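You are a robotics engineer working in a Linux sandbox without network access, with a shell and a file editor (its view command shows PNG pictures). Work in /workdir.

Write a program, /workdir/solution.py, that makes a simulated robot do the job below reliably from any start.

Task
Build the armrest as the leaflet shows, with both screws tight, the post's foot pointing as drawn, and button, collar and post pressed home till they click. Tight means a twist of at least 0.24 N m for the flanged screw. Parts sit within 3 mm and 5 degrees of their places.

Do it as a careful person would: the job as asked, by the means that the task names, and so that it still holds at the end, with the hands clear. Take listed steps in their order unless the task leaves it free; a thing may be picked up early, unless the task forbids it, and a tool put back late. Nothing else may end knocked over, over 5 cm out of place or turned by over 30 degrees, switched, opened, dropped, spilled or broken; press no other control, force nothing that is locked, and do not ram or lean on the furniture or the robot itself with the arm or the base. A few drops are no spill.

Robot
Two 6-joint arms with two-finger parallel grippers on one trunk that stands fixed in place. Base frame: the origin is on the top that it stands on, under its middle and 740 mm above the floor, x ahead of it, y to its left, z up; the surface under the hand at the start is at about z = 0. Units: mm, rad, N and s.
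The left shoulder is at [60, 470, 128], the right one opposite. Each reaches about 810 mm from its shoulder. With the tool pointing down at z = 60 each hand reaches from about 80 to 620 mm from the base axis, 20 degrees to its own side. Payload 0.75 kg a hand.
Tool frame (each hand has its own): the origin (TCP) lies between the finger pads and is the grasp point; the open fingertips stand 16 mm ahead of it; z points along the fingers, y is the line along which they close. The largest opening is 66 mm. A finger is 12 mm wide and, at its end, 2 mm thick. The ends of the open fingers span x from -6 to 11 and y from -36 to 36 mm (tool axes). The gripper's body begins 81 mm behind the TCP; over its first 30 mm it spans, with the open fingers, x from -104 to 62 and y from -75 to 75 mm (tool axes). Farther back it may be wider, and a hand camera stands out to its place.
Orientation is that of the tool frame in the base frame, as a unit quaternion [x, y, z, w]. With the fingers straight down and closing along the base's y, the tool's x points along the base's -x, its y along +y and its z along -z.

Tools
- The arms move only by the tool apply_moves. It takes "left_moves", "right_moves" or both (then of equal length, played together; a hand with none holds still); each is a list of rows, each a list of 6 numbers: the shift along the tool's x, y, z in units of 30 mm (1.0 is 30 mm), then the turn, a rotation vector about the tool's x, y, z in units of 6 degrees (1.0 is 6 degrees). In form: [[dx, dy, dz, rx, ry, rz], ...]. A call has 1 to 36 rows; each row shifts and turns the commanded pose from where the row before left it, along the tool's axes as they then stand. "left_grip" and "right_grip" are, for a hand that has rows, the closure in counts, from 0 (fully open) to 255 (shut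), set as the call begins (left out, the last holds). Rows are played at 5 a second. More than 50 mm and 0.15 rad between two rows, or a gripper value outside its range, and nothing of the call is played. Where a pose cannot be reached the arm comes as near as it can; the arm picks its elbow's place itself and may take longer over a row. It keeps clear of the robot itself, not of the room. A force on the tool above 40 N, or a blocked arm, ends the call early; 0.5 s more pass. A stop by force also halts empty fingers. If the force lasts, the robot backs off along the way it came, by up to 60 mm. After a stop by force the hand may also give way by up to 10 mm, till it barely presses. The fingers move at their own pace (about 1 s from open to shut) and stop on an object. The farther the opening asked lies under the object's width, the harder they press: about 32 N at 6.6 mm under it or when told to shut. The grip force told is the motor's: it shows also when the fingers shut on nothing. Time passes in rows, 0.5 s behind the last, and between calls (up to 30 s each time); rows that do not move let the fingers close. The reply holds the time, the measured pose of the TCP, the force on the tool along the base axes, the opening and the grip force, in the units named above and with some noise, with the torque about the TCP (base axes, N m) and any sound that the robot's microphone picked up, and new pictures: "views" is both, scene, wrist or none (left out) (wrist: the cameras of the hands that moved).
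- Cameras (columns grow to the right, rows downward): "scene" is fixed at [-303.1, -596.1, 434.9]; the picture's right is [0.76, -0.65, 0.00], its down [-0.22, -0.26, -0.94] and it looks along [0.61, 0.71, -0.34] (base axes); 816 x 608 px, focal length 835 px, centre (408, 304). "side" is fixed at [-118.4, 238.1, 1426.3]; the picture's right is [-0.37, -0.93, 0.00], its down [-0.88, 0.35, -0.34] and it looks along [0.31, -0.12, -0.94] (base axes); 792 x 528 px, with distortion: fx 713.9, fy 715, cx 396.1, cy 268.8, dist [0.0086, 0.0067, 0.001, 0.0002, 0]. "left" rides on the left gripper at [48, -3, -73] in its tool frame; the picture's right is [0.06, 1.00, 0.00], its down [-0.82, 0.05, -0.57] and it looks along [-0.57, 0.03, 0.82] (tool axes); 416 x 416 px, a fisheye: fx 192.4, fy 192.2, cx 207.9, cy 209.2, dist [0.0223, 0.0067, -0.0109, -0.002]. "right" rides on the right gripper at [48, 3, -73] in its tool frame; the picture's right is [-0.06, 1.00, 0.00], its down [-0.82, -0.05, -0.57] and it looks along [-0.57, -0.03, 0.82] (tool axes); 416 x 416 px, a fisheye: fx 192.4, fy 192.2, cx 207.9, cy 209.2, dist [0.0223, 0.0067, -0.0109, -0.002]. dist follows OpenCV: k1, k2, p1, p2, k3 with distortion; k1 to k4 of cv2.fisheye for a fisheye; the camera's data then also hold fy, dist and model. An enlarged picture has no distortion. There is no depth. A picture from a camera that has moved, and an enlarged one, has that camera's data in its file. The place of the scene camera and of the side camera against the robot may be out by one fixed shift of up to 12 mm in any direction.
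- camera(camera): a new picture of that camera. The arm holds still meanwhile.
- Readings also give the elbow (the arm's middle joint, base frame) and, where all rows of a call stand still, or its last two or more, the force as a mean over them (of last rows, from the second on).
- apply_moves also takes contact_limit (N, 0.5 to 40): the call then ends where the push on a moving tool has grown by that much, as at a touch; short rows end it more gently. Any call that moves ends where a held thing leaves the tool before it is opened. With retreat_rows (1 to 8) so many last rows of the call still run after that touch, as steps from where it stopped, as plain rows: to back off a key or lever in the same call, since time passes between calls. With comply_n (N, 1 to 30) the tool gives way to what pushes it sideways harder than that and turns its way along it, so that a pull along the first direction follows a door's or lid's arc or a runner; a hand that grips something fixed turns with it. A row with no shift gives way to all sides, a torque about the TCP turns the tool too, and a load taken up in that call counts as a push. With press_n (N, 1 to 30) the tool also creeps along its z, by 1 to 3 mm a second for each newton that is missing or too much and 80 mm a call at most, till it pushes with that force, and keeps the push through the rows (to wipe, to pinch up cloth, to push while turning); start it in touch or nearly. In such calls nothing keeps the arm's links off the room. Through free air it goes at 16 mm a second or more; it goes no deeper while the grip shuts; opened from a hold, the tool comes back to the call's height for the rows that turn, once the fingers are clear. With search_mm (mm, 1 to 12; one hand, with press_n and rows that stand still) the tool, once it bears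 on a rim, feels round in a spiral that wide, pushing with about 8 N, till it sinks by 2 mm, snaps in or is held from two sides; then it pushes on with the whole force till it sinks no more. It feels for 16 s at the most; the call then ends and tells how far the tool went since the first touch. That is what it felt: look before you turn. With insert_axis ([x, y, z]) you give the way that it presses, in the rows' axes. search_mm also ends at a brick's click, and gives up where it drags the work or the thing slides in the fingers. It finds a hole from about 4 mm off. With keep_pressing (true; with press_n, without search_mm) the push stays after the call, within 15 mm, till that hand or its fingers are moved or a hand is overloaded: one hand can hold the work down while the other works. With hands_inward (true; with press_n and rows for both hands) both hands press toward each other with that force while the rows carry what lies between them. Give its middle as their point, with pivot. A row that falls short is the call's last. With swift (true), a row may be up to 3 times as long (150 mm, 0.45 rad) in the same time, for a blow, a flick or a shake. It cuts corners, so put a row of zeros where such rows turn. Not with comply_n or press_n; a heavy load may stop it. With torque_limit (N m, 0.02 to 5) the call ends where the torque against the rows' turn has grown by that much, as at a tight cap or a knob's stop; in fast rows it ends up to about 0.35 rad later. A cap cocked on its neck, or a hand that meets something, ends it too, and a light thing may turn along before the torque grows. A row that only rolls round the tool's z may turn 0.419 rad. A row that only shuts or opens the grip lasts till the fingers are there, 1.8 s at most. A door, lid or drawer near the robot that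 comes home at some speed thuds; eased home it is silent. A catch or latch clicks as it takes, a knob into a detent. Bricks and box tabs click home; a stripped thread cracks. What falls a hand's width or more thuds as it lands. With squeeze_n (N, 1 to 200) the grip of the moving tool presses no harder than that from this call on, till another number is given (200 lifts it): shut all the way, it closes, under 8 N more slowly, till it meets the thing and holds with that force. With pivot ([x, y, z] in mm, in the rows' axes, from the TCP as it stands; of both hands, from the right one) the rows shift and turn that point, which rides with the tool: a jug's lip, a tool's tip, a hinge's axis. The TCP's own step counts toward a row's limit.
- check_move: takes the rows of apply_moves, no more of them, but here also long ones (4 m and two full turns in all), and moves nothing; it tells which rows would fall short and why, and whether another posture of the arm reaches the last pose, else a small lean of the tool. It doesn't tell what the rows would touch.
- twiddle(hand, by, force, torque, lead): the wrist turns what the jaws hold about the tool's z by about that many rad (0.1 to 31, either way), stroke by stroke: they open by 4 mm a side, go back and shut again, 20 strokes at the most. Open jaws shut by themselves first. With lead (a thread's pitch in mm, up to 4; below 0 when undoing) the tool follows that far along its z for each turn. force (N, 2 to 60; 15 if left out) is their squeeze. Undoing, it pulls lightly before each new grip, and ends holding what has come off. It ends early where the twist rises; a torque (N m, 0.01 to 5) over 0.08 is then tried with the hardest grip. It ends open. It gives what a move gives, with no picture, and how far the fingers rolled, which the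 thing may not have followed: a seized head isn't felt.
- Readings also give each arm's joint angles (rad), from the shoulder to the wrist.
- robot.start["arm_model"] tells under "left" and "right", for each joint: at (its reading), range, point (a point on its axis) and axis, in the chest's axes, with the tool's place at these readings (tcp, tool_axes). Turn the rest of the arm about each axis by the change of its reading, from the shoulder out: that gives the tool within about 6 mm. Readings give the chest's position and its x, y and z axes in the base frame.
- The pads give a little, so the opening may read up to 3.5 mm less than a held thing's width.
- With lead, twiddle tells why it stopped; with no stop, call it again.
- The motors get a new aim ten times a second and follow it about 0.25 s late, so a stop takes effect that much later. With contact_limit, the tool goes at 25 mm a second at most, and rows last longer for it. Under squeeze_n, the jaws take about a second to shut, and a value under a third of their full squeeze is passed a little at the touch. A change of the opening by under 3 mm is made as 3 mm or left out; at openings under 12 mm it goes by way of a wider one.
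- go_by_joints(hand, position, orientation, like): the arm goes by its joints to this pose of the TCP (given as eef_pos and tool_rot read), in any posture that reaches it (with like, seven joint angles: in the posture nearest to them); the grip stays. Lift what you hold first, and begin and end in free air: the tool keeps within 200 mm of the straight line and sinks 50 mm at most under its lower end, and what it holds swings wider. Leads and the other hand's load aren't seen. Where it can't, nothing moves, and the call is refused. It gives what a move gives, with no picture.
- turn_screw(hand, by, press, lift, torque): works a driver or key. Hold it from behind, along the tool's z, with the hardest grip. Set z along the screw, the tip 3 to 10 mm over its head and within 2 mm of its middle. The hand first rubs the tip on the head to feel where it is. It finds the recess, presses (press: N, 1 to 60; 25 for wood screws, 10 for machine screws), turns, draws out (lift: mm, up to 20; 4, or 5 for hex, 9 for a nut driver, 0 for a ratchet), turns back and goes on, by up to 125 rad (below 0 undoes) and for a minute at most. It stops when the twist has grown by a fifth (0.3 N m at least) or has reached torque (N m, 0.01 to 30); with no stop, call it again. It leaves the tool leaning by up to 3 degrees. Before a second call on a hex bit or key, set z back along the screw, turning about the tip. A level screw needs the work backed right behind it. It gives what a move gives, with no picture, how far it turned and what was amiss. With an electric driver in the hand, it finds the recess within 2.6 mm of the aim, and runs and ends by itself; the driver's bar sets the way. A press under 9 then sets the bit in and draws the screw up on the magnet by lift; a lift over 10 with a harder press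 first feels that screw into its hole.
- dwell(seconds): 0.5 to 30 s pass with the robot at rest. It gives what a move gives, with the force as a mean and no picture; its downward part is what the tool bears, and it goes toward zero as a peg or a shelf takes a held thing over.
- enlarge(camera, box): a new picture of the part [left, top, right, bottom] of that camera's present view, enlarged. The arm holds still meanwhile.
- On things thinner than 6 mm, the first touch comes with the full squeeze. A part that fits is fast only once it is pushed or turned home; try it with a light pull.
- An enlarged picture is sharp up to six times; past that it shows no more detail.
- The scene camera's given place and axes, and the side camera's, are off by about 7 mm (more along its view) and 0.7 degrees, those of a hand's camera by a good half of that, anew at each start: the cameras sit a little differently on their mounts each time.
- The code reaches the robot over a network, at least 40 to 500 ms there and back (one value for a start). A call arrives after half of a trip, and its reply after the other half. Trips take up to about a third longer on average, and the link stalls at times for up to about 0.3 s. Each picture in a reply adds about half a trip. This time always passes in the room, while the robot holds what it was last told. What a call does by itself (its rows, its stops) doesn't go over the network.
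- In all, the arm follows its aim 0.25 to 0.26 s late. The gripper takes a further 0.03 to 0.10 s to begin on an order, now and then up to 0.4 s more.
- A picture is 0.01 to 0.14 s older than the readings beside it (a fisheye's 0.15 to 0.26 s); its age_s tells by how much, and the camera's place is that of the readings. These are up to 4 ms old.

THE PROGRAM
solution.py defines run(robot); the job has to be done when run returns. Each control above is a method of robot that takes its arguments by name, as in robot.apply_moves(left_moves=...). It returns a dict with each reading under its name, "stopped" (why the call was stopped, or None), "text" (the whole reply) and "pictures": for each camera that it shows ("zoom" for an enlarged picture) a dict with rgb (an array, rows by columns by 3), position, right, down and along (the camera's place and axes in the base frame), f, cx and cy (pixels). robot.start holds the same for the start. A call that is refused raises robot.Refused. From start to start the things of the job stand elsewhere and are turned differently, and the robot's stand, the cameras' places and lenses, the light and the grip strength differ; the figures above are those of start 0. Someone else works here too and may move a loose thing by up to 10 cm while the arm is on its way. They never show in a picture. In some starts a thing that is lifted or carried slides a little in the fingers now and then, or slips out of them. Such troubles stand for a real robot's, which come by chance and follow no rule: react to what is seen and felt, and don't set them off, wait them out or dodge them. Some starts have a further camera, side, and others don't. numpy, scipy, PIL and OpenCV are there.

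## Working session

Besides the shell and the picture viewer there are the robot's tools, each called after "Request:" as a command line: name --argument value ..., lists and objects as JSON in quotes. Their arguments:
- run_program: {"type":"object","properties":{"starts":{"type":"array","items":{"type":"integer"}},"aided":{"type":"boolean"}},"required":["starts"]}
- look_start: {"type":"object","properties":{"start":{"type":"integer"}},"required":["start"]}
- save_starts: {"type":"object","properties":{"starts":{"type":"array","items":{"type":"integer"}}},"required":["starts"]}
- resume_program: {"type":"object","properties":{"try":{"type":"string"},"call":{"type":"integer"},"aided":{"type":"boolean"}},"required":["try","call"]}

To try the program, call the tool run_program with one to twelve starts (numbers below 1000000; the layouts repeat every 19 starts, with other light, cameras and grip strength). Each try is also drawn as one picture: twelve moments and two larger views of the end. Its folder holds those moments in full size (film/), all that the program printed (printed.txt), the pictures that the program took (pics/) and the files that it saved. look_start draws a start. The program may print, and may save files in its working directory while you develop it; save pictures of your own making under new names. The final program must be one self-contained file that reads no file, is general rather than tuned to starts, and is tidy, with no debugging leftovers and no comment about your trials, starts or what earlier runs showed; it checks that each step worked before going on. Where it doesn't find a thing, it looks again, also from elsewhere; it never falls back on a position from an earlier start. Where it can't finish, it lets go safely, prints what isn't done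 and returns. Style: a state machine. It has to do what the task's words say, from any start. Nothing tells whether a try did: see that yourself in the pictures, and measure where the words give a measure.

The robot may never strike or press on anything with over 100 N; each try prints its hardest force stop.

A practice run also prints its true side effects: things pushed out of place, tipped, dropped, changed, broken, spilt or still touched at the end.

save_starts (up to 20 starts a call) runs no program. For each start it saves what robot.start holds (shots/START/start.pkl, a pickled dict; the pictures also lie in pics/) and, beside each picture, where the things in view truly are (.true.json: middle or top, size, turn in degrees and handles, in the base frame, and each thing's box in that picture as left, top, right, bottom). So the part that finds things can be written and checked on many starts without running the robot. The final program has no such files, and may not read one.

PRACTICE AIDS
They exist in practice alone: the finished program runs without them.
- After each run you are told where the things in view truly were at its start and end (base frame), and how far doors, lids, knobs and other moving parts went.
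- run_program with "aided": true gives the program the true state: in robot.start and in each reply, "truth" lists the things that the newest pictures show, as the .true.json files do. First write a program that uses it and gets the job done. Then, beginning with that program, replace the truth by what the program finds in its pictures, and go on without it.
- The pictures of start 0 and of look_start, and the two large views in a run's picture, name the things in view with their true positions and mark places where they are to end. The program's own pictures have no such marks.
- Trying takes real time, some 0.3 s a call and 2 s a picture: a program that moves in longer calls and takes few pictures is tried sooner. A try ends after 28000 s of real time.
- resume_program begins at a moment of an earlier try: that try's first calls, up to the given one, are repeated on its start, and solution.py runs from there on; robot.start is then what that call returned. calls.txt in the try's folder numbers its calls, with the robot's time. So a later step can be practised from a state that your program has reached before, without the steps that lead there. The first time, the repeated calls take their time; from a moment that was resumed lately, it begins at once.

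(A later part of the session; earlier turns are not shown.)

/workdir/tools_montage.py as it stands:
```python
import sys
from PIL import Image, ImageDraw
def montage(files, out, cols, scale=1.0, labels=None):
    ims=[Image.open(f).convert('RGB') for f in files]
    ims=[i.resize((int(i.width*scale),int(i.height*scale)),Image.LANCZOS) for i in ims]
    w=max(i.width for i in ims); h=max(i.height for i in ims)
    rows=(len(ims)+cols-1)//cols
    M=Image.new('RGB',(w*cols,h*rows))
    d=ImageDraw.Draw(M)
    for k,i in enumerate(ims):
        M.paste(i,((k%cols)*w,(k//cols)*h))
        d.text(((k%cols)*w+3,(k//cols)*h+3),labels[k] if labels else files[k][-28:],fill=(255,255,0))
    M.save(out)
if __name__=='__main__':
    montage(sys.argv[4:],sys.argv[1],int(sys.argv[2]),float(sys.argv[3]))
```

```bash
cd /workdir; cat dev/m_plan.py; cat dev/m_parts.py
```

```text
from m_hand import *
from m_parts import *


# ---------------------------------------------------------------------------
# Planning: clearance, routes, and stances for taking and leaving parts
# ---------------------------------------------------------------------------
class Room:
    """The solids that one arm has to keep clear of."""

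    def __init__(self, placed, balls=()):
        solids = []
        for shape, T in placed:
            solids += [(apply(T, middle), T[:3, :3], half, False) for middle, half in shape.boxes]
            solids += [(apply(T, (x, y, (z0 + z1) / 2)), T[:3, :3], vec(r, r, (z1 - z0) / 2), True) for x, y, r, z0, z1 in shape.drums]
        solids += [(ball[:3], np.eye(3), np.full(3, ball[3]), True) for ball in balls]
        self.middles, self.axes, self.halves, self.drums = (np.array(column) for column in zip(*solids))

    def distances(self, points, chosen):
        local = np.abs((points[None] - self.middles[chosen, None]) @ self.axes[chosen])
        drums = self.drums[chosen]
        local[drums, :, 0] = np.hypot(local[drums, :, 0], local[drums, :, 1])
        local[drums, :, 1] = 0
        out = local - self.halves[chosen, None]
        return np.linalg.norm(np.maximum(out, 0), axis=2) + np.minimum(out.max(2), 0)

    def clearance(self, balls, far=60.0):
        """The least distance of any of the balls from any solid, up to `far`."""
        middle = balls[:, :3].mean(0)
        extent = (np.linalg.norm(balls[:, :3] - middle, axis=1) + balls[:, 3]).max()
        near = np.flatnonzero(self.distances(middle[None], slice(None))[:, 0] < extent + far)
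        return min(far, (self.distances(balls[:, :3], near) - balls[:, 3]).min()) if len(near) else far


def placed_balls(T, balls):
    return np.c_[apply(T, balls[:, :3]), balls[:, 3]]


def arm_balls(hand, q):
    """Balls along the upper arm and the forearm."""
    q = q + hand.calibration.bend(q)
    elbow, wrist = hand.chain.links(q)[:2]
    shoulder = hand.chain.shoulder
    corner = shoulder + 300 * (rot_z(q[0]) @ rot_y(q[1]))[:, 2]
    centres = np.r_[np.linspace(shoulder, corner, 6), np.linspace(elbow, wrist, 7)]
    return np.c_[centres + hand.calibration.x[9:12], (28, 28, 28, 35, 45, 56, 55, 40, 28, 28, 28, 28, 28)]


def limb_balls(hand):
    """Balls round an arm and its gripper as they stand now."""
    return np.r_[arm_balls(hand, hand.q), placed_balls(hand.T, hand_balls(66)[-21:])] + (0, 0, 0, 15)


class Stance:
    """One hand at one grasp of a part in one place: joints there, backed off, and lifted."""
    BACK = 42.0

    def __init__(self, hand, grasp, place, joints, opening, cost):
        self.hand, self.grasp, self.place, self.opening, self.cost = hand, grasp, place, opening, cost
        self.q, self.backed, self.lifted = joints
        self.T = place @ grasp.tool


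class Planner:
    POSTURE = vec(0, 0.3, 1.3, 0, 1.5, 0)

    def __init__(self, cell, hand, thing=None):
        """Plans for this hand, with the thing it is about to move left out of the room."""
        self.cell, self.hand, self.thing = cell, hand, thing
        placed = [(t.kind.shape, t.T) for t in cell.things if t.T is not None and t is not thing and t is not hand.held]
        self.solids = placed + [(cell.jig_shape, cell.jig), (cell.wall_shape, cell.jig)]
        self.room = Room(self.solids)

    def joints(self, T, near=None):
        """Joint angles for a pose in the usual posture, well off the arm's limits."""
        hand = self.hand
        reach = T[:3, 3] - hand.chain.hand * T[:3, 2] - hand.chain.shoulder
        if np.linalg.norm(reach) > 640 or math.hypot(*reach[:2]) < 120 or math.hypot(*(T[:3, 3] - hand.chain.shoulder)[:2]) < 170:
            return None
        q = hand.joints_for(T, self.POSTURE if near is None else near, 0.12)
        if q is None or q[4] < 0.3 or abs(q[3]) > 2.3 or self.stretch(q) > 599:
            return None
        return q

    def stretch(self, q):
        return np.linalg.norm(self.hand.chain.links(q + self.hand.calibration.bend(q))[1] - self.hand.chain.shoulder)

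    def stance(self, grasp, place, lift=30.0, plays=(7, 5, 3.5)):
        """The stance for this grasp and place if the hand has room for it, else None."""
        T = place @ grasp.tool
        if T[2, 2] > (0.1 if T[2, 3] > 50 else -0.5) or abs(T[2, 1]) > 0.52:
            return None
        joints = []
        for goal in (T, T @ pose(-Stance.BACK * EZ), shifted(T, lift * EZ)):
            joints.append(self.joints(goal, joints[0] if joints else None))
            if joints[-1] is None or np.abs(joints[-1] - joints[0]).max() > 1.0:
                return None
        spare = self.thing.kind.reach - max(self.hand.calibration.loads(q)[1, 0] for q in joints[::2])
        if spare < 0 or self.room.clearance(arm_balls(self.hand, joints[0])) < 5:
            return None
        for play in (2.0,) if grasp.ledge else plays:
            opening = min(Hand.OPEN, round(grasp.width + 2 * play))
            low, room = self.elbow_room(T, opening, place)
            if min(low, room) > 0:
                stretch = max(self.stretch(q) for q in joints)
                cost = (grasp.least_cost(place) + (max(0, stretch - 560) / 25) ** 2 + 3 * max(0, 1 - spare / 0.04)
                        + (plays[0] - play) / 2 + 1.5 * max(0, 1 - room / 8) + 2 * max(0, 1.5 - low)
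                        + max(0, abs(joints[0][5]) - 2.2) + 2 * max(0, 0.7 - joints[0][4]) + self.hand.mishaps[grasp])
                return Stance(self.hand, grasp, place, joints, opening, cost)
        return None

    def elbow_room(self, T, opening, place):
        """What the gripper has to spare on its way into a grasp: over the bench, and from the things round about."""
        balls = hand_balls(opening)
        margins = np.interp(balls[:, 2], (-80, -20, 16), (7, 3, 1))
        low = (apply(T, balls[:, :3])[:, 2] - balls[:, 3] - 2 * (margins - 1)).min()
        if low < -2:
            return low, 0
        balls = np.c_[balls[:, :3], balls[:, 3] + margins]
        swept = np.vstack([placed_balls(T @ pose(-back * EZ), balls) for back in (0, 12, 28)])
        room = self.room.clearance(swept, 10)
        return low, room if room < -2 or Room([(self.thing.kind.shape, place)]).clearance(swept, 10) > 0 else -2

    def cheapest(self, offers, places, **options):
        """The best stance at any of the places, or None. `offers` tells what each grasp costs elsewhere."""
        pairs = [(extra + grasp.least_cost(place), grasp, place) for grasp, extra in offers.items() for place in places]
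        best = None
        for least, grasp, place in sorted(pairs, key=lambda pair: pair[0]):
            if best and least > best.cost - 0.05:
                break
            stance = self.stance(grasp, place, **options)
            if stance:
                stance.cost += offers[grasp]
                best = stance if not best or stance.cost < best.cost else best
        return best

    def stances(self, places, **options):
        """The cheapest stance for each grasp that has one."""
        found = {grasp: self.cheapest({grasp: 0}, places, **options) for grasp in self.thing.kind.grasps}
        return {grasp: stance for grasp, stance in found.items() if stance}

    def vantage(self, point, far, turn, slant=14):
        """Joint angles from which the camera sees a point `slant` off the tool's axis, the hand turned by about `turn`."""
        hand = self.hand
        outward = about(EZ, heading(point - hand.chain.shoulder))
        for lean, swing in sorted(((a, b) for a in (0, 15, 30, 45, -15) for b in (0, 30, -30, 70, -70)), key=lambda o: math.hypot(2 * o[0], o[1])):
            R = outward @ about(EY, -lean) @ about(EZ, turn + swing) @ DOWN
            T = pose(point - R @ (hand.mount[:3, 3] + far * about(EY, -slant) @ EZ), R)
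            q = self.joints(T)
            if q is not None and self.margin(q, hand.balls(Hand.OPEN), self.room) > 18:
                return q
        return None

    # -- routes ------------------------------------------------------------
    def margin(self, q, balls, room):
        """Clearance of the hand, its load and the arm; the bench counts half."""
        moved = placed_balls(self.hand.calibration.forward(q), balls)
        return min(room.clearance(moved, 35), room.clearance(arm_balls(self.hand, q), 35) + 10, (moved[:, 2] - moved[:, 3]).min() / 2)

    def raised(self, q, height):
        """The same pose higher up, drawn in toward the shoulder where the reach asks for it."""
        T = self.hand.calibration.forward(q)
        inward = unit((self.hand.chain.shoulder - T[:3, 3]) * (1, 1, 0))
        for pull in (0, 0.25, 0.5, 0.8):
            found = self.joints(shifted(T, height * (EZ + pull * inward)), q)
            if found is not None and np.abs(found - q).max() < 1.2:
                return found
        return None

    def route(self, goal, opening):
        """Joint angles along a roomy way to the goal, or None."""
        hand, start = self.hand, self.hand.q
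        balls = hand.balls(opening)
        room = Room(self.solids, limb_balls(self.cell.other(hand)))
        least = min(8, self.margin(start, balls, room) - 1.5, self.margin(goal, balls, room) - 1.5)
        legs = {}

        def leg(a, b):
            key = a.tobytes() + b.tobytes()
            if key not in legs:
                length = max(apart(hand.chain.forward(a), hand.chain.forward(b))[0], 200 * np.abs(b - a).max())
                path = np.linspace(a, b, int(length / 14) + 2)[1:]
                cost = length
                for q in path:
                    margin = self.margin(q, balls, room)
                    cost += length / len(path) * 12 * max(0, 1 - margin / 32) ** 2 if margin > least else math.inf
                    if cost == math.inf:
                        break
                legs[key] = (cost, list(path))
            return legs[key]

        def ends(q):
            return [[]] + [[up] for up in (self.raised(q, height) for height in (45, 100, 170)) if up is not None]

        firsts, lasts, best = ends(start), ends(goal), (math.inf, None)
        detours = [[]] + [[self.POSTURE * (0, 1, 1, 1, 1, 0) + (start + goal) / 2 * (1, 0, 0, 0, 0, 1) - (0, back, 0, 0, -back, 0)]
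                          for back in (0.1, 0.35, 0.6)]
        for detour in detours:
            for first in firsts:
                for last in lasts:
                    points = [start] + first + detour + last + [goal]
                    cost, path = 25.0 * len(points), []
                        if cost < best[0]:
                            cost, path = cost + leg(a, b)[0], path + leg(a, b)[1]
                    best = min(best, (cost, path), key=lambda option: option[0])
            if best[1] is not None:
                break
        return best[1]
from m_shapes import *


# ---------------------------------------------------------------------------
# The parts: how each can be held, and how it can rest on the bench
# ---------------------------------------------------------------------------
class Grasp:
    """The tool's pose in a part's frame, with the width that the fingers close on.

    The fingertips stand `aside` of the point. With a `ledge`, they sink by that much more, till they rest on the part."""

    def __init__(self, point, axes, width, bite, cost, aside=0.0, ledge=0.0):
        self.point, self.width, self.cost, self.ledge = vec(*point), width, cost, ledge
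        self.tool = pose(self.point - axes @ (TIP - (aside, 0, bite)), axes)

    def least_cost(self, place):
        """What speaks against this grasp of a part in this place: chiefly how far the tool leans."""
        return self.cost + (math.degrees(math.acos(np.clip(-place[2, :3] @ self.tool[:3, 2], -1, 1))) / 25) ** 2


def pinches(point, width, bite, tilts, across=(EY, -EY), toward=-EZ, cost=0.0, asides=(0,)):
    """Grasps whose fingertips pass a point by `bite`, coming along `toward` or tilted from it."""
    return [Grasp(point, frame(about(y, tilt) @ toward, y), width, bite, cost, aside)
            for y in across for tilt in tilts for aside in asides]


class Kind:
    """What is known of a sort of thing.

    `marks` are points inside it, by the colour that it has there. `rests` are the ways in which it lies still,
    the usual one first, and `topples` those from which it falls into one of them. A large thing is looked
    for at the heights `levels`, and may lean by about `lean` degrees. `pushes` hold the fingertips just over
    its top, and `in_hand` is its shape with the edges stressed that matter while it is held. A `ragged`
    outline does not tell how far off the thing is. `gleams` are points of bright steel on its top, and a
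    `key` is the small shape by which alone its ends differ. The shoulder lifts it up to the load `reach`."""

    def __init__(self, name, shape, marks=None, grasps=(), rests=(), turns=1, reversible=False, topples=(), levels=(),
                 lean=1.5, pushes=(), in_hand=None, ragged=False, gleams=None, key=None, reach=0.93):
        self.name, self.shape, self.marks, self.grasps, self.round = name, shape, marks, grasps, turns > 2
        self.levels, self.lean, self.pushes, self.in_hand = levels, lean, pushes, in_hand or shape
        self.ragged, self.gleams, self.key, self.reach = ragged, gleams, key, reach
        rims = [(x + r * c, y + r * s, z) for x, y, z0, z1, r0, r1, _ in shape.limbs
                for z, r in np.linspace((z0, r0), (z1, r1), 2 + int((z1 - z0) / 9)) for c, s in ((1, 0), (0, 1), (-1, 0), (0, -1))]
        points = np.r_[shape.rows[:, :3], np.reshape(rims, (-1, 3)), np.zeros((int(not len(shape.rows)), 3))]
        self.points = points[::len(points) // 120 + 1]
        self.middle = (points.min(0) + points.max(0)) / 2
        self.radius = np.linalg.norm(points - self.middle, axis=1).max()
        self.twins = [pose(R=about(EZ, 360 * k / turns)) for k in range(turns)]
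        if reversible:
            self.twins += [pose(2 * self.middle[2] * EZ, about(EX, 180)) @ twin for twin in self.twins]
        self.rests, self.topples = ([pose(vec(*-(R @ self.middle)[:2], -(points @ R[2]).min()), R) for R in turned]
                                    for turned in (rests, topples))

    def alike(self, T):
        """All poses that look the same as this one."""
        return [T @ twin for twin in self.twins]

    def nearest(self, T, wanted):
        """The pose that looks the same as T and is turned least from the wanted one."""
        best = max(self.alike(T), key=lambda option: np.sum(option[:3, :3] * wanted[:3, :3]))
        if self.round:
            best[:3, :3] = turn_onto(wanted[:3, 2], best[:3, 2]) @ wanted[:3, :3]
        return best

    def resting(self, T):
        """The pose near T in which the thing lies flat on a known level, or T if it seems propped."""
        ups = [(rest @ twin)[2, :3] for rest in self.rests for twin in self.twins]
        if self.round:
            ups = [about(EZ, heading(T[2]) - heading(up)) @ up for up in ups]
        up = T[:3, :3] @ max(ups, key=lambda up: up @ T[2, :3])
        middle = apply(T, self.middle)
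        flat = pose(middle, turn_onto(up, EZ)) @ pose(-middle) @ T
        drop = min((level - apply(flat, self.points)[:, 2].min() for level in LEVELS), key=abs)
        return shifted(flat, drop * EZ) if abs(drop) < 5 and angle(up, EZ) < (12 if self.radius < 20 else 5.5) else T


class Thing:
    def __init__(self, kind, T=None, fixed=False):
        self.kind, self.T = kind, T
        self.fixed = fixed          # whether it is furniture, or part of the armrest by now
        self.last = None            # where it was before it got lost

    @property
    def middle(self):
        return apply(self.T, self.kind.middle)

    def balls(self):
        return np.c_[apply(self.T, self.kind.points), np.zeros(len(self.kind.points))]

    def lose(self):
        if self.T is not None:
            self.last, self.T = self.middle, None


def tipped(*degrees, axis=EX):
    return [about(axis, d) for d in degrees]


def lattice(xs, ys, zs):
    return np.stack(np.meshgrid(xs, ys, zs, indexing="ij"), -1).reshape(-1, 3).astype(float)


def hoop(radius, zs, count=6):
    return np.array([about(EZ, 360 * k / count) @ (radius, 0, z) for k in range(count) for z in zs])


STEEP = (0, 10, -10, 20, -20, 30, -30, 40, -40, 48, -48, 60, -60)
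ALL_ROUND = STEEP + (75, -75, 90, -90, 105, -105, 120, -120, 135, -135, 150, -150, 180)

PLATE = Kind(
    "plate", strap_shape(2.0, 4, 102, 24), {"pale": lattice((-98, -69, -41, -14, 14, 41, 69, 98), (-18, 18), 2)},
    pinches((0, 0, 2), 48, 3, STEEP[:7], (EY,)) + pinches((0, 0, 2), 48, 0.6, (0,), (EY,), cost=4),
    tipped(0), 2, reversible=True, levels=(22, 0, 12, PAD_TOP, STUD_TOP))
SLEEVE = Kind(
    "sleeve", sleeve_shape(),
    {"dark": np.r_[lattice((-94, -70, -40, 40, 70, 94), (-15, 15), 5), lattice((-19, 19), (-9, 9), (50, 92))]},
    pinches((0, 0, 70), 31.2, 4, STEEP) + pinches((0, 0, 70), 51.2, 4, STEEP[5:], (EX, -EX), cost=3),
    tipped(0, 96, -96), levels=(0, 12, 22, 42, STUD_TOP), key=boss_shape())
SCREW = Kind(
    "screw", screw_shape(), {"grey": np.r_[hoop(8, [12.5]), lattice(0, 0, (2, 7, 15))]},
    pinches((0, 0, 12.6), 20, 3.6, STEEP, (EY,)) + pinches((0, 0, 5), 5.7, 2.5, (130, -135, 150, -150, 165, -165, 180), (EY,))
    + pinches((0, 0, 12.6), 20, 3.2, STEEP[:5], (EY,), cost=4, asides=(3, -3)) + [Grasp((0, 0, 14.5), DOWN, 10.8, 0, 25, ledge=1.5)],
    tipped(0, 58, 180), 24, topples=tipped(85), gleams=hoop(8.5, [13], 20))
SPRING = Kind(
    "spring", spring_shape(), {"coiled": hoop(3.8, (2, 9, 17, 24), 4)},
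    pinches((0, 0, 18), 11, 2.5, ALL_ROUND[:17], (EY,)) + pinches((0, 0, 18), 11, 0.5, STEEP[7:], (EY,), cost=1)
    + pinches((0, 0, 20), 11, 2.5, STEEP[:3], (EY,), cost=4, asides=(2.5, -2.5)),
    tipped(0, 90), 24, reversible=True, ragged=True, gleams=np.r_[hoop(5.2, [25.5], 20), hoop(4.2, [25.5], 20)])
BUTTON = Kind(
    "button", button_shape(), {"orange": hoop(11, (3, 19))},
    pinches((0, 0, 12), 27, 4, ALL_ROUND, (EY,)), tipped(0, 180, 90), 24, pushes=pinches((0, 0, 26), 6, 0, STEEP[:7], (EY,)))
COLLAR = Kind(
    "collar", collar_shape(), {"grey": np.r_[lattice((-26, 26), (-15, 0, 15), (3, 15)), lattice((-9, 9), (-16, 16), (3, 15))]},
    pinches((0, 0, 9), 38.4, 4, ALL_ROUND, (EY,)) + pinches((0, 0, 9), 58.4, 4, ALL_ROUND, (EX,), cost=2)
    + pinches((0, 0, 15), 38.4, 2, STEEP[:9], (EY,), cost=6) + pinches((0, 0, 15), 58.4, 2, STEEP[:9], (EX,), cost=8),
    tipped(0, 180, 90) + tipped(90, axis=EY), 2, lean=3, pushes=pinches((0, 0, 21), 30, 0, STEEP[:7], (EY,)))
POST = Kind(
    "post", post_shape(), {"black": np.r_[lattice((-10, 10), 0, np.linspace(10, 144, 7)), lattice((-12, 12), (25, 50, 76), 152.5)]},
    [grasp for height, tilts, cost in ((122, (-17, -8, -28), 0), (111, (-17, -28), 1.5), (95, (0, 17, -17), 1),
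                                       (70, (0, 17, -17), 3), (45, (0, 17, -17, 30, -30), 6))
     for s in (1, -1) for grasp in pinches((0, 0, height), 20, 8, tilts, (s * EY,), -s * EX, cost)],
    tipped(88.5, -88.5, axis=EY) + tipped(95, 180), levels=(0, 14, 40), lean=6, reach=0.83,
    pushes=pinches((0, 0, 159), 24, 0, STEEP[:9], (EX, -EX)))
DRIVING = [grasp for height, bite, cost in ((170, 9, 0), (170, 5, 1), (155, 7, 1.5))
           for grasp in pinches((0, 0, height), 33.2, bite, (-20,), (EY,), -EX, cost)]
DRIVER = Kind(
    "screwdriver", driver_shape(),
    {"yellow": lattice(0, (-7, 7), (108, 116, 190, 196)), "black": lattice(0, (-9, 9), (135, 155, 175)), "grey": lattice(0, 0, (30, 60, 85))},
    DRIVING + [grasp for height, width in ((188, 34), (160, 33), (135, 29), (110, 27))
               for grasp in pinches((0, 0, height), width, 5, (0, 30, -30), (EY,), -EX, 2)],
    tipped(-88.5, axis=EY), 24, levels=(0, 14, 40), in_hand=driver_shape(0.3, 0.6, 1, 4))
LEAFLET = Kind(
    "leaflet", leaflet_shape(),
    {"white": np.r_[lattice(2, np.linspace(-203, 203, 9), 5), lattice(20, (-203, 203), 40)],
     "bench": np.r_[lattice(-9, np.linspace(-203, 203, 9), 0), lattice((0, 15), (-222, 222), 0)]}, rests=tipped(0))
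PAD = Kind("pad", studs_shape())
STAND = Kind("stand", stand_shape())
```

```bash
cd /workdir; cat dev/m_work.py; cat dev/m_screw.py
```

```text
from m_skill import *


# ---------------------------------------------------------------------------
# Fitting: setting a part into its place and pressing it home
# ---------------------------------------------------------------------------
class Seat:
    """Where a part goes, in the frame of the thing that takes it.

    Its underside meets that thing at height `mouth`, with `play` mm and `twist` degrees to spare, and
    is let go `short` of its place. `spots` (x, radius) are what to look at in lining it up.
    `landing` is the way to a flat beside a shallow mouth, on which the part can feel the mouth's height."""

    def __init__(self, base, T, mouth, play, spots, twist=1.5, short=0.0, entry=8.0, landing=None, snaps=False):
        self.base, self.local, self.play, self.spots = base, T, play, spots
        self.twist, self.short, self.landing, self.snaps = twist, short, landing, snaps
        self.depth = mouth - T[2, 3]
        self.entry = min(self.depth - short, entry)     # how far the part is lowered to see whether it goes in

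    @property
    def T(self):
        return self.base.T @ self.local

    def at(self, height):
        """The part's pose with its underside at this height over the mouth."""
        return self.T @ pose((self.depth + height) * EZ)


class Fitter(Handler):
    LOOSE, SEATED = 44.4, 38.4      # heights of a screw's tip on the thread's start and when it is home

    def __init__(self, robot):
        super().__init__(robot)
        across, holes = about(EZ, -90), ((STUD, 34), (-STUD, 34))
        self.seats = {
            self.plate: Seat(self.pad, pose(PAD_TOP * EZ, across), STUD_TOP, 0.6, holes, twist=0.4, short=4.5),
            self.sleeve: Seat(self.pad, pose((PAD_TOP + 4) * EZ, across), STUD_TOP, 0.6, holes, twist=0.4),
            **{screw: Seat(self.pad, pose((0, y, self.LOOSE)), STUD_TOP, 0.6, ((0, 20),), short=1.5, landing=-12 * EX)
               for screw, y in zip(self.screws, (-STUD, STUD))},
            self.spring: Seat(self.sleeve, pose((BOSS, 0, 9)), BOSS_TOP, 0.7, ((0, 26),), short=4.5, entry=10),
            self.button: Seat(self.sleeve, pose((BOSS, 0, 17.3)), BOSS_TOP, 0.6, ((0, 30),), snaps=True),
            self.collar: Seat(self.sleeve, pose((0, 0, 88.5)), TOWER_TOP, 0.7, ((0, 52),), snaps=True),
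            self.post: Seat(self.collar, pose((0, 0, -80)), 17, 1.0, ((0, 52),), snaps=True)}

    @contextlib.contextmanager
    def foreseen(self, thing):
        """The bench as it will be at this part's turn: earlier parts in their seats, later ones cleared away."""
        now, parts = {part: part.T for part in self.seats}, list(self.seats)
        for part in parts:
            if part is not thing:
                part.T = self.seats[part].T if parts.index(part) < parts.index(thing) else None
        try:
            yield
        finally:
            for part, T in now.items():
                part.T = T

    def keep_in_reach(self, thing):
        """Moves a part that could no longer be taken once the sleeve's tower stands beside it."""
        for _ in range(3):
            with self.foreseen(thing):
                offers, tower = self.offers(self.leaves(thing)), Thing(SLEEVE, self.sleeve.T)
                if thing.T is None or self.best_take(thing, thing.T, offers) or self.plan_shift(thing, thing.T, offers):
                    return
            self.rearrange(thing, offers, tower)

    def leaves(self, thing):
        """For each hand and grasp, the stance in which it leaves the thing in its seat."""
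        seat = self.seats[thing]
        places = thing.kind.alike(seat.at(seat.short - seat.depth))
        return {hand: Planner(self, hand, thing).stances(places, lift=seat.depth - seat.short + 28, plays=self.SNUG)
                for hand in self.hands}

    @staticmethod
    def offers(leaves):
        return {hand: {grasp: 1.5 * stance.cost for grasp, stance in found.items()} for hand, found in leaves.items()}

    def mount(self, thing):
        """Brings a part into its seat. One that is down but has not clicked is pressed on from above."""
        seat = self.seats[thing]
        if not thing.fixed:
            self.set_in(thing, seat)
        if seat.snaps and not self.clicked():
            try:
                self.press_down(thing)
            finally:
                thing.fixed = self.clicked()
        if not thing.fixed:
            raise Trouble(f"the {thing.kind.name} did not click home")

    def set_in(self, thing, seat):
        """Fetches a part, sets it into its seat and sees that it is there."""
        leaves = self.leaves(thing)
        hand = self.fetch(thing, self.offers(leaves))
        leave = leaves[hand][hand.source.grasp]
        self.note("leave", hand, angle(leave.T[:3, 2], -EZ), leave.cost, leave.opening)
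        self.travel(hand, leave.lifted)
        self.heard.clear()
        try:
            self.enter(hand, seat)
            self.slide(hand, seat)
            if seat.snaps:
                self.press(hand, hand.hold[:3, 3], 34, seat.T[2, 3] - 5)
        finally:
            thing.fixed = seat.snaps and self.clicked()
        self.release(hand, leave.opening)
        self.confirm(hand, thing, seat)

    def study(self, hand, seat, wide=False):
        """Sees the held part and its seat in the same pictures."""
        if not self.still_holds(hand):
            raise Trouble("the part slipped out of the fingers")
        above = (self.where(hand.held)[2, 3] - seat.at(0)[2, 3]) / 2
        spots = [(apply(seat.at(above + min(hand.held.kind.middle[2], 10)), (x, 0, 0)), radius + above) for x, radius in seat.spots]
        if wide:
            self.look(hand, (seat.at(0)[:3, 3], 120), *spots)
        else:
            hand.pause()
            for spot in spots:
                hand.picture(*spot)
        self.refit(hand, seat.base)
        if not self.measure_hold(hand):
            raise Trouble(f"the {hand.held.kind.name} does not sit in the fingers as it should")
        T = self.tool_for(hand, seat.at(seat.short - seat.depth))
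        if Planner(self, hand).room.clearance(placed_balls(T, hand_balls(round(hand.opening)))) < -2:
            raise Trouble(f"the {hand.held.kind.name} has shifted too far in the fingers")
        return self.tool_for(hand, seat.at(0)), hand.hold[:3, 3]

    def enter(self, hand, seat):
        """Lines the held part up and lowers it into the mouth of its seat."""
        T, point = self.study(hand, seat, wide=True)
        hand.move(hand.over(T, point, 6), 6)
        hand.settle(T, point, 2, 2, height=6, within=3, tries=3)
        T, point = self.study(hand, seat)
        mouth = seat.at(0)[2, 3]
        if seat.landing is not None:
            hand.move(hand.over(shifted(T, seat.landing), point, 5), 6)
            hand.lower(mouth - 6, point)
            self.feel_depth(hand, mouth)
            hand.rise(mouth + 4, point)
            T, point = self.tool_for(hand, seat.at(0)), hand.hold[:3, 3]
            hand.move(hand.over(T, point, 5), 6)
        for attempt in range(7):
            aside = about(EZ, 120 * attempt) @ EX * (attempt > 2)
            hand.settle(shifted(T, aside), point, seat.play, (1.2, 1.2, seat.twist), height=5, within=2.5)
            left = hand.lower(mouth - seat.entry, point)
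            self.note("lowered", hand, left, hand.force, apply(hand.T, point) - seat.at(0)[:3, 3])
            if left > seat.entry / 3 and math.dist(apply(hand.T, point)[:2], apply(T, point)[:2] + aside[:2]) < 1.35:
                hand.rub(point, 1.5)
                left = hand.lower(mouth - seat.entry, point)
                self.note("rubbed", hand, left, hand.force, apply(hand.T, point) - seat.at(0)[:3, 3])
            if left <= seat.entry / 3:
                return
            if not hand.felt:
                self.feel_depth(hand, mouth - 0.4)
            hand.rise(mouth + 3, hand.hold[:3, 3])
            T, point = self.study(hand, seat)
        raise Trouble(f"the {hand.held.kind.name} does not go in")

    def feel_depth(self, hand, height, most=4.0):
        """A touch at a known height tells how far along the camera's line of sight the held part is."""
        place = hand.T @ hand.hold
        sight = unit(place[:3, 3] - (hand.T @ hand.mount)[:3, 3])
        self.note("felt", hand, height - place[2, 3], hand.force)
        hand.hold = inv(hand.T) @ shifted(place, sight * np.clip(height - place[2, 3], -most, most) / min(sight[2], -0.5))
        hand.felt = True

    def slide(self, hand, seat):
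        """Takes the held part straight down till it is at its seat or meets resistance."""
        start = hand.T
        left = (start @ hand.hold)[2, 3] - seat.T[2, 3] - seat.short
        for travel in np.linspace(0, left, math.ceil(max(left - 1, 0) / 14) + 1)[1:]:
            if hand.force[2] < 12 and not (seat.snaps and self.clicked()):
                hand.move(shifted(start, -travel * EZ), 4, free=False)
                self.note("slid", hand, (hand.T @ hand.hold)[2, 3] - seat.T[2, 3], hand.force)

    def press(self, hand, point, most, floor):
        """Pushes a point of the tool down, harder and harder, till it clicks or the point passes the floor."""
        for force in np.minimum(np.arange(10, most + 20, 4), most):
            if not self.clicked() and apply(hand.T, point)[2] > floor:
                hand.push(point, force)
                self.note("pushed", hand, force, apply(hand.T, point), hand.force, hand.opening)
        hand.relax()

    def press_down(self, thing):
        """Presses on a part with both fingertips."""
        stance = self.best_take(thing, thing.T, {hand: dict.fromkeys(thing.kind.pushes, 0) for hand in self.hands}, plays=(0,))
        if stance is None:
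            raise Trouble(f"no hand can press on the {thing.kind.name}")
        hand, top = stance.hand, apply(stance.T, TIP)
        self.travel(hand, stance.backed, stance.opening)
        self.look(hand, (top, 45))
        self.refit(hand, thing)
        T = thing.kind.nearest(thing.T, stance.place) @ stance.grasp.tool
        hand.move(hand.over(T, TIP, 8), 6)
        hand.settle(T, TIP, 1, 2, height=6, within=3)
        hand.lower(top[2] - 9, TIP)
        self.press(hand, TIP, 33, top[2] - 10)
        hand.back_off(Stance.BACK)

    def clicked(self):
        return any(word in sound for sound in self.heard for word in ("snap", "click"))

    def dull(self, view, thing):
        """Whether a steel part fails to stand out against the dark sleeve, whose holes have much its outline."""
        if thing.kind.gleams is None:
            return False
        red = view.smooth[..., 0]
        light = sample(np.ascontiguousarray(red), view.project(apply(thing.T, thing.kind.gleams))[None])
        self.note("gleam", None, np.percentile(light, 70) / np.percentile(red, 40))
        return np.percentile(light, 70) < 1.5 * np.percentile(red, 40)

    def confirm(self, hand, thing, seat):
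        """Sees, with the fingers off it, that a part is down in its seat."""
        kind = thing.kind
        thing.T = kind.nearest(seat.T, thing.T)
        self.look(hand, (thing.middle, kind.radius + 14))
        goal, prior = thing.T, spread((1.5, 1.5, 3), (2.5, 2.5, 1.5))
        fits = [self.match(hand, thing, shifted(goal, height * EZ), prior) for height in (0, 5, 11)]
        if seat.snaps and not thing.fixed:
            fits.append(self.match(hand, thing, shifted(goal, 5 * EZ), spread(2.5, (9, 9, 2), offset=thing.middle - goal[:3, 3])))
        fit = max(fits, key=lambda fit: fit.share - 0.01 * abs(fit.p[2] - goal[2, 3]))
        self.note("confirm", hand, thing, fit)
        thing.T = fit.T
        if (fit.share < 0.5 or self.dull(hand.views[-1], thing)) and not thing.fixed:
            thing.lose()
            raise Trouble(f"the {kind.name} is not in its place")
        if (fit.p[2] - goal[2, 3] > (8 if seat.snaps else 3) or angle(fit.T[:3, 2], goal[:3, 2]) > 8) and not thing.fixed:
            raise Trouble(f"the {kind.name} is not down in its place")
        if self.turned_round(hand, thing):
            raise Trouble(f"the {kind.name} is the wrong way round")
        thing.T, thing.fixed = goal, True
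        self.refit(hand, thing)
from m_work import *


# ---------------------------------------------------------------------------
# The screws: run down with the fingers, tightened with the screwdriver
# ---------------------------------------------------------------------------
class Screwer(Fitter):
    NOSE = vec(0, 0, TIP[2])        # where the axis of the wrist's roll passes between the fingertips
    STROKE = 0.85                   # how far the wrist rolls to either side; the tower allows no more
    SQUEEZE = 24                    # with this grip the handle slips at about 0.5 N m, and spares the thread
    TIGHT = 0.45                    # read twice running, or well passed once, this shows that twist despite friction

    def run_down(self, screw):
        """Turns a screw by its head, stroke by stroke, till it sinks no more."""
        side = np.sign(apply(inv(self.pad.T), screw.middle)[1])
        hand = self.hands[int(side < 0)]
        axes = self.pad.T[:3, :3] @ about(EZ, -90 * side) @ DOWN

        def grasp():
            return pose(apply(screw.T, (0, 0, 13)) + TIP[2] * EZ, axes)

        above = Planner(self, hand).joints(shifted(grasp(), 22 * EZ))
        if above is None:
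            raise Trouble("the screw is out of reach")
        self.travel(hand, above, 32)
        self.look(hand, (screw.middle, 120), (screw.middle, 22))
        heights, start = [], screw.T[2, 3]
        for _ in range(6):
            self.refit(hand, screw, 2.0)
            hand.move(hand.over(grasp(), self.NOSE, 5), 6, opening=18)
            hand.settle(grasp(), self.NOSE, 0.5, (0.8, 0.8, 3), height=4, within=2)
            hand.lower(apply(grasp(), self.NOSE)[2] - 1, self.NOSE, 4)
            self.strokes(hand, heights)
            screw.T[2, 3] = max(self.SEATED, start - (heights[0] - heights[-1] if heights else 0))
            hand.pause(opening=32)
            hand.move(shifted(grasp(), 22 * EZ), 6, free=False)
            hand.take_aim()
            hand.pause()
            hand.picture(screw.middle, 22)
            if self.bottomed(heights):
                break
        self.refit(hand, screw, 2.0)

    def bottomed(self, heights):
        """Whether the fingertips' heights on the flange show that turning gains nothing more."""
        def gain(strokes):
            return heights[-strokes - 1] - heights[-1] if len(heights) > strokes else math.inf

        return gain(10) < 0.6 or (gain(3) < 0.3 and heights[0] - heights[-1] > 5.0)

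    def strokes(self, hand, heights):
        """A few strokes with the fingertips resting on the flange, lifting them for the way back."""
        first, last = hand.aim[5] - self.STROKE, hand.aim[5] + self.STROKE
        centre, roll = apply(hand.T, self.NOSE), np.eye(6)[5]
        try:
            for _ in range(9):
                up, down = hand.aim.copy(), hand.aim.copy()
                up[1] = hand.aim_for(hand.sunk(-4, TIP), -1)[1]
                down[1], down[5] = hand.aim_for(hand.sunk(10, TIP), 1)[1], first
                hand.send([hand.aim, up, up + (first - up[5]) * roll, down, down], opening=18, free=False)
                heights.append(apply(hand.chain.forward(hand.q), self.NOSE)[2])
                if self.bottomed(heights) or np.linalg.norm((apply(hand.T, self.NOSE) - centre)[:2]) > 2.2:
                    return
                hand.send([down, down + (last - first) * roll], opening=0, free=False)
                self.note("stroke", hand, heights[-1], apply(hand.T, self.NOSE) - centre, hand.force, hand.torque[2], hand.opening)
        except Stopped:
            hand.pause(opening=18)

    def stand_driver(self, hand, tip, turn, near=None):
        """Joint angles that stand the held screwdriver on a point, turned by `turn`, and how far it then leans.

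        The wrist lies on its side, so that its pitch joint does most of the turning."""
        chain, middle = hand.chain, heading(tip - hand.chain.shoulder)
        low, high = (chain.limits + np.outer((0.015, 0.1, 0, 0.1, 0.1, 0.1), (1, -1))).T
        low[2] = chain.crank + 0.2 + max(0, -hand.calibration.x[2])
        front = hand.hold[2, :3] * (1, 1, 0)

        def errors(q):
            driver = hand.calibration.forward(q) @ hand.hold
            twist = heading(turn_onto(driver[:3, 2], EZ) @ driver[:3, :3] @ front)
            return np.r_[(driver[:3, 3] - tip) / 0.1, driver[:2, 2] / 0.035, wrapped(math.radians(twist - middle - turn)) / 0.005,
                         (q[3] - math.pi / 2) / (0.01 + 0.2 * math.tanh(1.5 * q[4] ** 2))]

        near = vec(math.radians(middle), 0.4, 1.4, math.pi / 2, turn / 45, math.pi / 2) if near is None else near
        q = optimize.least_squares(errors, np.clip(near, low + 1e-4, high - 1e-4), bounds=(low, high), ftol=1e-4, max_nfev=40).x
        driver = hand.calibration.forward(q) @ hand.hold
        return q, angle(driver[:3, 2], EZ) + 10 * np.linalg.norm(driver[:3, 3] - tip)

    def swing(self, hand, tip, turns):
        """Joint angles and leans of the screwdriver along these turns."""
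        found = [(None, 0)]
        for turn in turns:
            found.append(self.stand_driver(hand, tip, turn, found[-1][0]))
        return zip(*found[1:])

    def best_turns(self, hand, tip):
        """The turns of a clockwise swing that reaches the cross's next slot, with as little lean as can be."""
        turns, room = np.arange(85, -66, -5), Planner(self, hand).room
        leans = [lean + 99 * (room.clearance(np.r_[placed_balls(hand.calibration.forward(q), hand_balls(34)), arm_balls(hand, q)]) < 2)
                 for q, lean in zip(*self.swing(hand, tip, turns))]
        options = [(max(leans[first:first + count]) + 0.03 * abs(turns[first] - 55) + extra, first, count)
                   for count, extra in ((22, 0), (21, 4)) for first in range(len(turns) - count + 1)]
        cost, first, count = min(options)
        self.note("turns", hand, turns[first], turns[first + count - 1], cost)
        if cost > 25:
            raise Trouble("the screwdriver cannot be turned on this screw")
        return turns[first:first + count]

    def tighten(self, hand, screw):
        """Turns a screw with the held screwdriver, swing by swing, till it meets the full twist."""
        def head(height):
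            return apply(screw.T, (0, 0, 16 + height))

        def start(height):
            q, lean = self.stand_driver(hand, head(height), turns[0])
            if lean > 22:
                raise Trouble("the screwdriver has shifted too far in the fingers")
            return q

        turns = self.best_turns(hand, head(0))
        self.travel(hand, start(25))
        hand.pause(opening=0, squeeze_n=self.SQUEEZE)
        self.look(hand, (head(40), 120), (head(14), 30))
        self.sight_tip(hand, screw)
        for _ in range(32):
            hand.glide([hand.sunk(-7, hand.hold[:3, 3], start(0))], 8)
            hand.pause()
            hand.picture(head(4), 22)
            self.sight_tip(hand, screw)
            hand.settle(hand.calibration.forward(start(0)), hand.hold[:3, 3], 0.8, 2.5, height=5, within=2.5)
            hand.lower(head(-8)[2], hand.hold[:3, 3])
            self.feel_depth(hand, head(-1.5)[2], 6)
            tight, way_back = self.turn(hand, next(self.swing(hand, head(-1.5), turns)))
            hand.relax()
            hand.rise(head(4)[2], hand.hold[:3, 3])
            hand.glide([hand.sunk(-11, hand.hold[:3, 3], q) for q in way_back], 26)
            if tight:
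                hand.glide([start(25)], 8, opening=0, squeeze_n=200)
                return
            screw.T[2, 3] = max(self.SEATED, screw.T[2, 3] - 0.25)
        raise Trouble("the screw does not get tight")

    def sight_tip(self, hand, screw):
        if not self.still_holds(hand):
            raise Trouble("the screwdriver slipped out of the fingers")
        self.refit(hand, screw)
        if not self.measure_hold(hand):
            raise Trouble("the screwdriver's tip is not to be seen")
        if angle(hand.hold[:3, 2], hand.source.grasp.tool[2, :3]) > 9:
            raise Trouble("the screwdriver has swung in the fingers")

    def turn(self, hand, path):
        """One swing with the bit pressed into the recess, or as much of it as it takes to meet the full twist.

        Tells whether that happened, and the way back."""
        point, ways, press, last = hand.hold[:3, 3], [np.zeros(6)], 10.0, 0.0
        for a, b in zip(path, path[1:]):
            ways.append(np.clip(ways[-1] + 5 * (b - a) / hand.band(b)[1], -1, 1))
        for rows in np.array_split(np.arange(len(path)), 7):
            hand.send([hand.bearing(path[k], ways[k], point, press) for k in rows], free=False)
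            self.note("turn", hand, rows[-1], apply(hand.T, point), hand.force, hand.torque, hand.opening)
            if hand.torque[2] > self.TIGHT + 0.2 * (last < self.TIGHT):
                return True, path[rows[-1]::-1]
            press, last = np.clip(press + 0.5 * (10 - hand.force[2]), 2, 18), hand.torque[2]
        return False, path[::-1]
```

```bash
cd /workdir; ls runs/051_start23/*.jpg | tail -30 | tr '\n' ' '; grep -n "camera\|enlarge" runs/051_start23/calls.txt | awk '$1+0>100 && $1+0<125' | tr '\n' ';'; ls runs/051_start23/pics/*.png | sed -n 58,80p | tr '\n' ' '; cat dev/m_shapes.py | sed -n 1,164p
```

```text
runs/051_start23/n005_examine.jpg runs/051_start23/n006_examine.jpg runs/051_start23/n007_examine.jpg runs/051_start23/n008_examine.jpg runs/051_start23/n009_examine.jpg runs/051_start23/n010_examine.jpg runs/051_start23/n011_examine.jpg runs/051_start23/n012_examine.jpg runs/051_start23/n013_examine.jpg runs/051_start23/n014_examine.jpg runs/051_start23/n015_examine.jpg runs/051_start23/n016_examine.jpg runs/051_start23/n017_examine.jpg runs/051_start23/n018_refit.jpg runs/051_start23/n019_inspect.jpg runs/051_start23/n020_refit.jpg runs/051_start23/n022_refit.jpg runs/051_start23/n024_refit.jpg runs/051_start23/n026_refit.jpg runs/051_start23/n028_refit.jpg runs/051_start23/n030_refit.jpg runs/051_start23/n032_refit.jpg runs/051_start23/n034_refit.jpg runs/051_start23/n036_refit.jpg runs/051_start23/n038_refit.jpg runs/051_start23/n040_refit.jpg 108:108 191.7 s camera;109:109 192.1 s enlarge;110:110 192.5 s enlarge;111:111 192.8 s enlarge;115:115 200.1 s camera;116:116 200.5 s enlarge;119:119 205.0 s camera;120:120 205.3 s enlarge;runs/051_start23/pics/153_zoom.png runs/051_start23/pics/154_zoom.png runs/051_start23/pics/155_zoom.png runs/051_start23/pics/159_left.png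 runs/051_start23/pics/160_zoom.png runs/051_start23/pics/164_left.png runs/051_start23/pics/165_zoom.png runs/051_start23/pics/172_right.png runs/051_start23/pics/173_zoom.png runs/051_start23/pics/174_zoom.png runs/051_start23/pics/175_zoom.png runs/051_start23/pics/179_left.png runs/051_start23/pics/180_zoom.png runs/051_start23/pics/184_left.png runs/051_start23/pics/185_zoom.png runs/051_start23/pics/191_right.png runs/051_start23/pics/192_zoom.png runs/051_start23/pics/194_zoom.png runs/051_start23/pics/195_zoom.png runs/051_start23/pics/199_left.png runs/051_start23/pics/200_zoom.png runs/051_start23/pics/203_left.png runs/051_start23/pics/204_zoom.png from m_vision import *


# ---------------------------------------------------------------------------
# What things look like. A part's frame has z = 0 at its underside as the leaflet draws it.
# The jig's frame lies on the bench under the pad's middle, its y along the pad.
# ---------------------------------------------------------------------------
STUD, STUD_TOP, PAD_TOP = 85.0, 50.0, 38.0
RACK, RACK_TOP, RACK_PITCH = (-125.0, -30.0), 18.0, 45.0
HOLDER, HOLDER_TOP = (70.0, -210.0), 50.0
BOARDS = ((0, 0, 65, 145), (*RACK, 20, 75), (*HOLDER, 30, 40))
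LEVELS = (0.0, 11.8, RACK_TOP, 22.0, PAD_TOP, 42.0, STUD_TOP)
BOSS, BOSS_TOP, FLANGE_TOP, TOWER_TOP = 53.0, 24.0, 8.0, 100.0


def add_board(shape, x, y, a, b):
    """A wooden board, screwed down at its corners."""
    shape.solid(x, y, 0, 11.8, a, b)
    shape.rectangle(x, y, 11.6, a - 0.1, b - 0.1, trim=2)
    shape.rectangle(x, y, 0.2, a, b, up=-1, trim=2, weight=0.3)
    for s in (1, -1):
        for t in (1, -1):
            shape.ring(x + s * (a - 8), y + t * (b - 8), 12.1, 3.35, weight=0.6)


def studs_shape():
    """The pad's two threaded studs. The pad lies a little loose in its cradle."""
    shape = Shape(0.8)
    for y in (STUD, -STUD):
        shape.drum(0, y, PAD_TOP, STUD_TOP - 1.5, 6.35, weight=0.5)
        shape.ring(0, y, STUD_TOP - 1.5, 6.35, lean=1)
        shape.ring(0, y, STUD_TOP, 4.3, out=-1, weight=0.5)
        shape.ring(0, y, STUD_TOP - 0.9, 3.0, out=-1, weight=2)
    return shape


def jig_shape():
    shape = Shape(3.0)
    for board in BOARDS:
        add_board(shape, *board)
    for s in (1, -1):
        for t in (1, -1):
            shape.block(s * 50.3, t * 70, 12, 27.8, 6.6, 14.7, trim=2, weight=0.7)
        shape.block(0, s * 128.1, 12, 27.8, 24.8, 6.9, trim=2, weight=0.7)
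    shape.solid(0, 0, 12, PAD_TOP, 42.5, 120)
    shape.block(*RACK, 12, RACK_TOP, 12, 62, trim=2, weight=0.7)
    for k, radius in ((1, 3.15), (0, 3.15), (-1, 6.05)):
        shape.ring(RACK[0], RACK[1] + k * RACK_PITCH, RACK_TOP, radius, out=-1)
    shape.block(*HOLDER, 12, HOLDER_TOP, 19.9, 29.9, trim=3, inset=0.8, weight=0.7)
    shape.solid(-10, 205, 0, 21.5, 90, 16)
    return shape


def jig_spots_shape():
    """What is not wood on the jig: the pad, its studs and the screws in the boards."""
    shape = Shape()
    shape.solid(0, 0, 12, PAD_TOP, 42.5, 120)
    for side in (1, -1):
        shape.drum(0, side * STUD, PAD_TOP, STUD_TOP, 6, weight=0)
    for x, y, a, b in BOARDS:
        for s, t in ((1, 1), (1, -1), (-1, 1), (-1, -1)):
            shape.drum(x + s * (a - 8), y + t * (b - 8), 11, 13, 3.3, weight=0)
    shape.solid(*HOLDER, 12, HOLDER_TOP, 11, 21)
    return shape


def strap_shape(step, thickness, a, b):
    """A flat bar with a hole for each stud."""
    shape = Shape(step)
    shape.block(0, 0, 0, thickness, a, b, trim=1)
    shape.boxes = []
    shape.solid(0, 0, 0, thickness, STUD - 8, b)
    for s in (1, -1):
        shape.ring(s * STUD, 0, thickness, 7.05, out=-1, weight=2)
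        shape.ring(s * STUD, 0, 0, 7.05, up=-1, out=-1)
        shape.solid(s * (STUD + 8 + a) / 2, 0, 0, thickness, (a - STUD - 8) / 2, b)
        shape.solid(0, s * (8 + b) / 2, 0, thickness, a, (b - 8) / 2)
    return shape


def add_boss(shape):
    shape.drum(BOSS, 0, FLANGE_TOP, BOSS_TOP, 9.3)
    shape.ring(BOSS, 0, BOSS_TOP - 0.3, 9.2)
    shape.ring(BOSS, 0, BOSS_TOP - 1, 6.35, out=-1)
    return shape


def sleeve_shape():
    shape = strap_shape(1.5, FLANGE_TOP, 100, 21)
    shape.block(0, 0, FLANGE_TOP, TOWER_TOP, 25.6, 15.6, trim=2, inset=0.65, foot=False)
    shape.boxes.pop()
    shape.tube(FLANGE_TOP, TOWER_TOP, 25.6, 15.6, 1.5)
    return add_boss(shape)


def boss_shape():
    """The sleeve with no edges but those of its boss."""
    shape = Shape(0.8)
    shape.solid(0, 0, 0, FLANGE_TOP - 1, 100, 21)
    shape.solid(0, 0, 0, TOWER_TOP + 1, 27, 17)
    return add_boss(shape)


def screw_shape():
    shape = Shape(0.8)
    shape.drum(0, 0, 0, 12, 2.85, weight=0.5)
    shape.ring(0, 0, 0.3, 2.7, up=-1, weight=0.5)
    shape.drum(0, 0, 12, 13, 10, weight=0)
    shape.ring(0, 0, 12.5, 10, lean=0.2)
    shape.ring(0, 0, 12.3, 10, up=-1, weight=0.3)
    shape.drum(0, 0, 13, 16, 5.4, weight=0.3)
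    shape.ring(0, 0, 13, 5.4, up=-1, weight=0.3)
    shape.ring(0, 0, 16, 5.4, lean=1, weight=0.3)
    return shape


def spring_shape():
    shape = Shape(0.8)
    shape.drum(0, 0, 0, 26, 5.4)
    shape.ring(0, 0, 25.5, 5.4)
    shape.ring(0, 0, 0.5, 5.4, up=-1)
    return shape


def button_shape():
    shape = Shape(1.0)
    shape.drum(0, 0, 0, 20.5, 13.5)
    shape.ring(0, 0, 0, 13.5, up=-1)
    shape.ring(0, 0, 20.5, 13.5, lean=1)
    shape.ring(0, 0, 22, 12, weight=0.5)
    shape.ring(0, 0, 0, 10, up=-1, out=-1)
    return shape


def collar_shape():
    shape = Shape(1.2)
    shape.block(0, 0, 0, 17, 29.2, 19.2, trim=3, inset=0.85)
    shape.rectangle(0, 0, 0, 26, 16, up=-1, out=-1)
    shape.boxes.pop()
    shape.tube(0, 17, 29.2, 19.2, 2)
    return shape


def post_shape():
    shape = Shape(2.0)
    shape.block(0, 0, 2, 150, 20, 10, trim=2, foot=True)
    shape.block(0, 36.5, 150, 155, 24, 48.5, trim=1)
    return shape


def driver_shape(handle=1.0, shaft=0.4, bit=2.0, shoulder=1.0):
    """The screwdriver stands on its tip. The arguments weigh the edges of its sections."""
    shape = Shape(1.2)
    shape.lathe([(0, 0.4), (3, 2.45), (14, 2.45)], weight=bit)
    shape.ring(0, 0, 14, 2.45, up=0, weight=shoulder)
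    shape.lathe([(14, 2.45), (40, 2.45)], weight=shaft)
    shape.lathe([(40, 2.45), (99, 2.45)], weight=0.4 * handle)
    shape.lathe([(99, 5), (102, 11.1), (105, 12.9), (109, 13.5), (118, 12.3), (124, 12.6), (139, 15.3), (149, 16.2),
                 (169, 16.7), (191, 17), (196, 16.2), (200, 11.8), (203, 4)], weight=handle)
    for z, radius in ((109, 13.4), (123.6, 12.6), (184.2, 16.9)):
        shape.ring(0, 0, z, radius, up=0, weight=handle)
    return shape
```

```bash
cd /workdir; R=runs/051_start23/pics; ls $R/*.png | sed -n 42,58p | tr '\n' ' '; python tools_montage.py tmp/m.jpg 3 1.0 $R/159_left.png $R/160_zoom.png $R/165_zoom.png; grep -h "^9[2-9] \|^100 " runs/051_start23/trace.txt | cut -c1-230
```

```text
runs/051_start23/pics/099_zoom.png runs/051_start23/pics/104_right.png runs/051_start23/pics/105_zoom.png runs/051_start23/pics/106_zoom.png runs/051_start23/pics/107_zoom.png runs/051_start23/pics/112_left.png runs/051_start23/pics/113_zoom.png runs/051_start23/pics/132_right.png runs/051_start23/pics/133_zoom.png runs/051_start23/pics/134_zoom.png runs/051_start23/pics/135_zoom.png runs/051_start23/pics/139_left.png runs/051_start23/pics/140_zoom.png runs/051_start23/pics/144_left.png runs/051_start23/pics/145_zoom.png runs/051_start23/pics/152_right.png runs/051_start23/pics/153_zoom.png 93 l  5 move       da   -8   48   39   12  -80  -21 |dq   -8   46   41   11  -84  -17 |a-q   -5    0    1    2   -1   -3 |ld   -2  -21   -4   -0    0   -1 | [288.0 188.9 37.2] [0.9 -0.8 3.1] 0.01 62.0
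94 l  5 move       da    0   32   19   -5  -49   10 |dq   -4   32   20   -0  -50    0 |a-q   -0    0   -0   -3    1    7 |ld   -2  -21   -5   -1    2    1 | [286.7 187.8 21.2] [1.1 -0.7 3.4] 0.04 62.0
95 l  1 settle     da    5    0    0    0    0    2 |dq   -0    3    0   -0   -1    1 |a-q    4   -3   -1   -3    2    8 |ld   -0  -22   -5   -1    2    2 | [286.6 188.0 19.8] [-0.20 0.30 2.00] 0.04 62.0
96 l  1 settle     da    2  -43    0    0    0    1 |dq    4   -8    2   -2   -0    9 |a-q    2  -38   -2   -1    2    0 |ld   -0  -20   -5   -1    2   -1 | [287.7 188.5 22.3] [2.9 -4.7 -1.8] 0.01 62.0
97 l  1 pick       da    0    0    0    0    0    0 |dq   -0   -2    0   -0    0    0 |a-q    2  -36   -2   -1    2    0 |ld   -0  -20   -5   -1    2   -1 | [287.7 188.4 23.0] [3.0 -4.0 -0.6] 0.05 47.2
98 l  1 pick       da    0    0    0    0    0    0 |dq    0   -0    0    0    0    0 |a-q    2  -35   -3   -1    2    0 |ld   -0  -20   -5   -1    2   -1 | [287.7 188.5 23.1] [2.4 -3.7 -0.2] 0.02 47.2
99 l  6 move       da    0  -55  -48   -2   94    2 |dq   -0  -50  -34    1   85    0 |a-q    2  -41  -17   -4   11    2 |ld   -0  -21   -9   -1    6   -1 | [287.5 189.2 48.4] [0.3 1.1 -6.0] -0.02 47.2
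100 l 16 drive      da  -50  114 -272   -0  214 -379 |dq  -48   73 -289   -4  225 -377 |a-q    0    0    0    0    0    0 |ld   -0  -23   -9   -1    6   -1 | [299.3 141.9 99.1] [1.10 -2.00 0.60] -0.01 0.0
```

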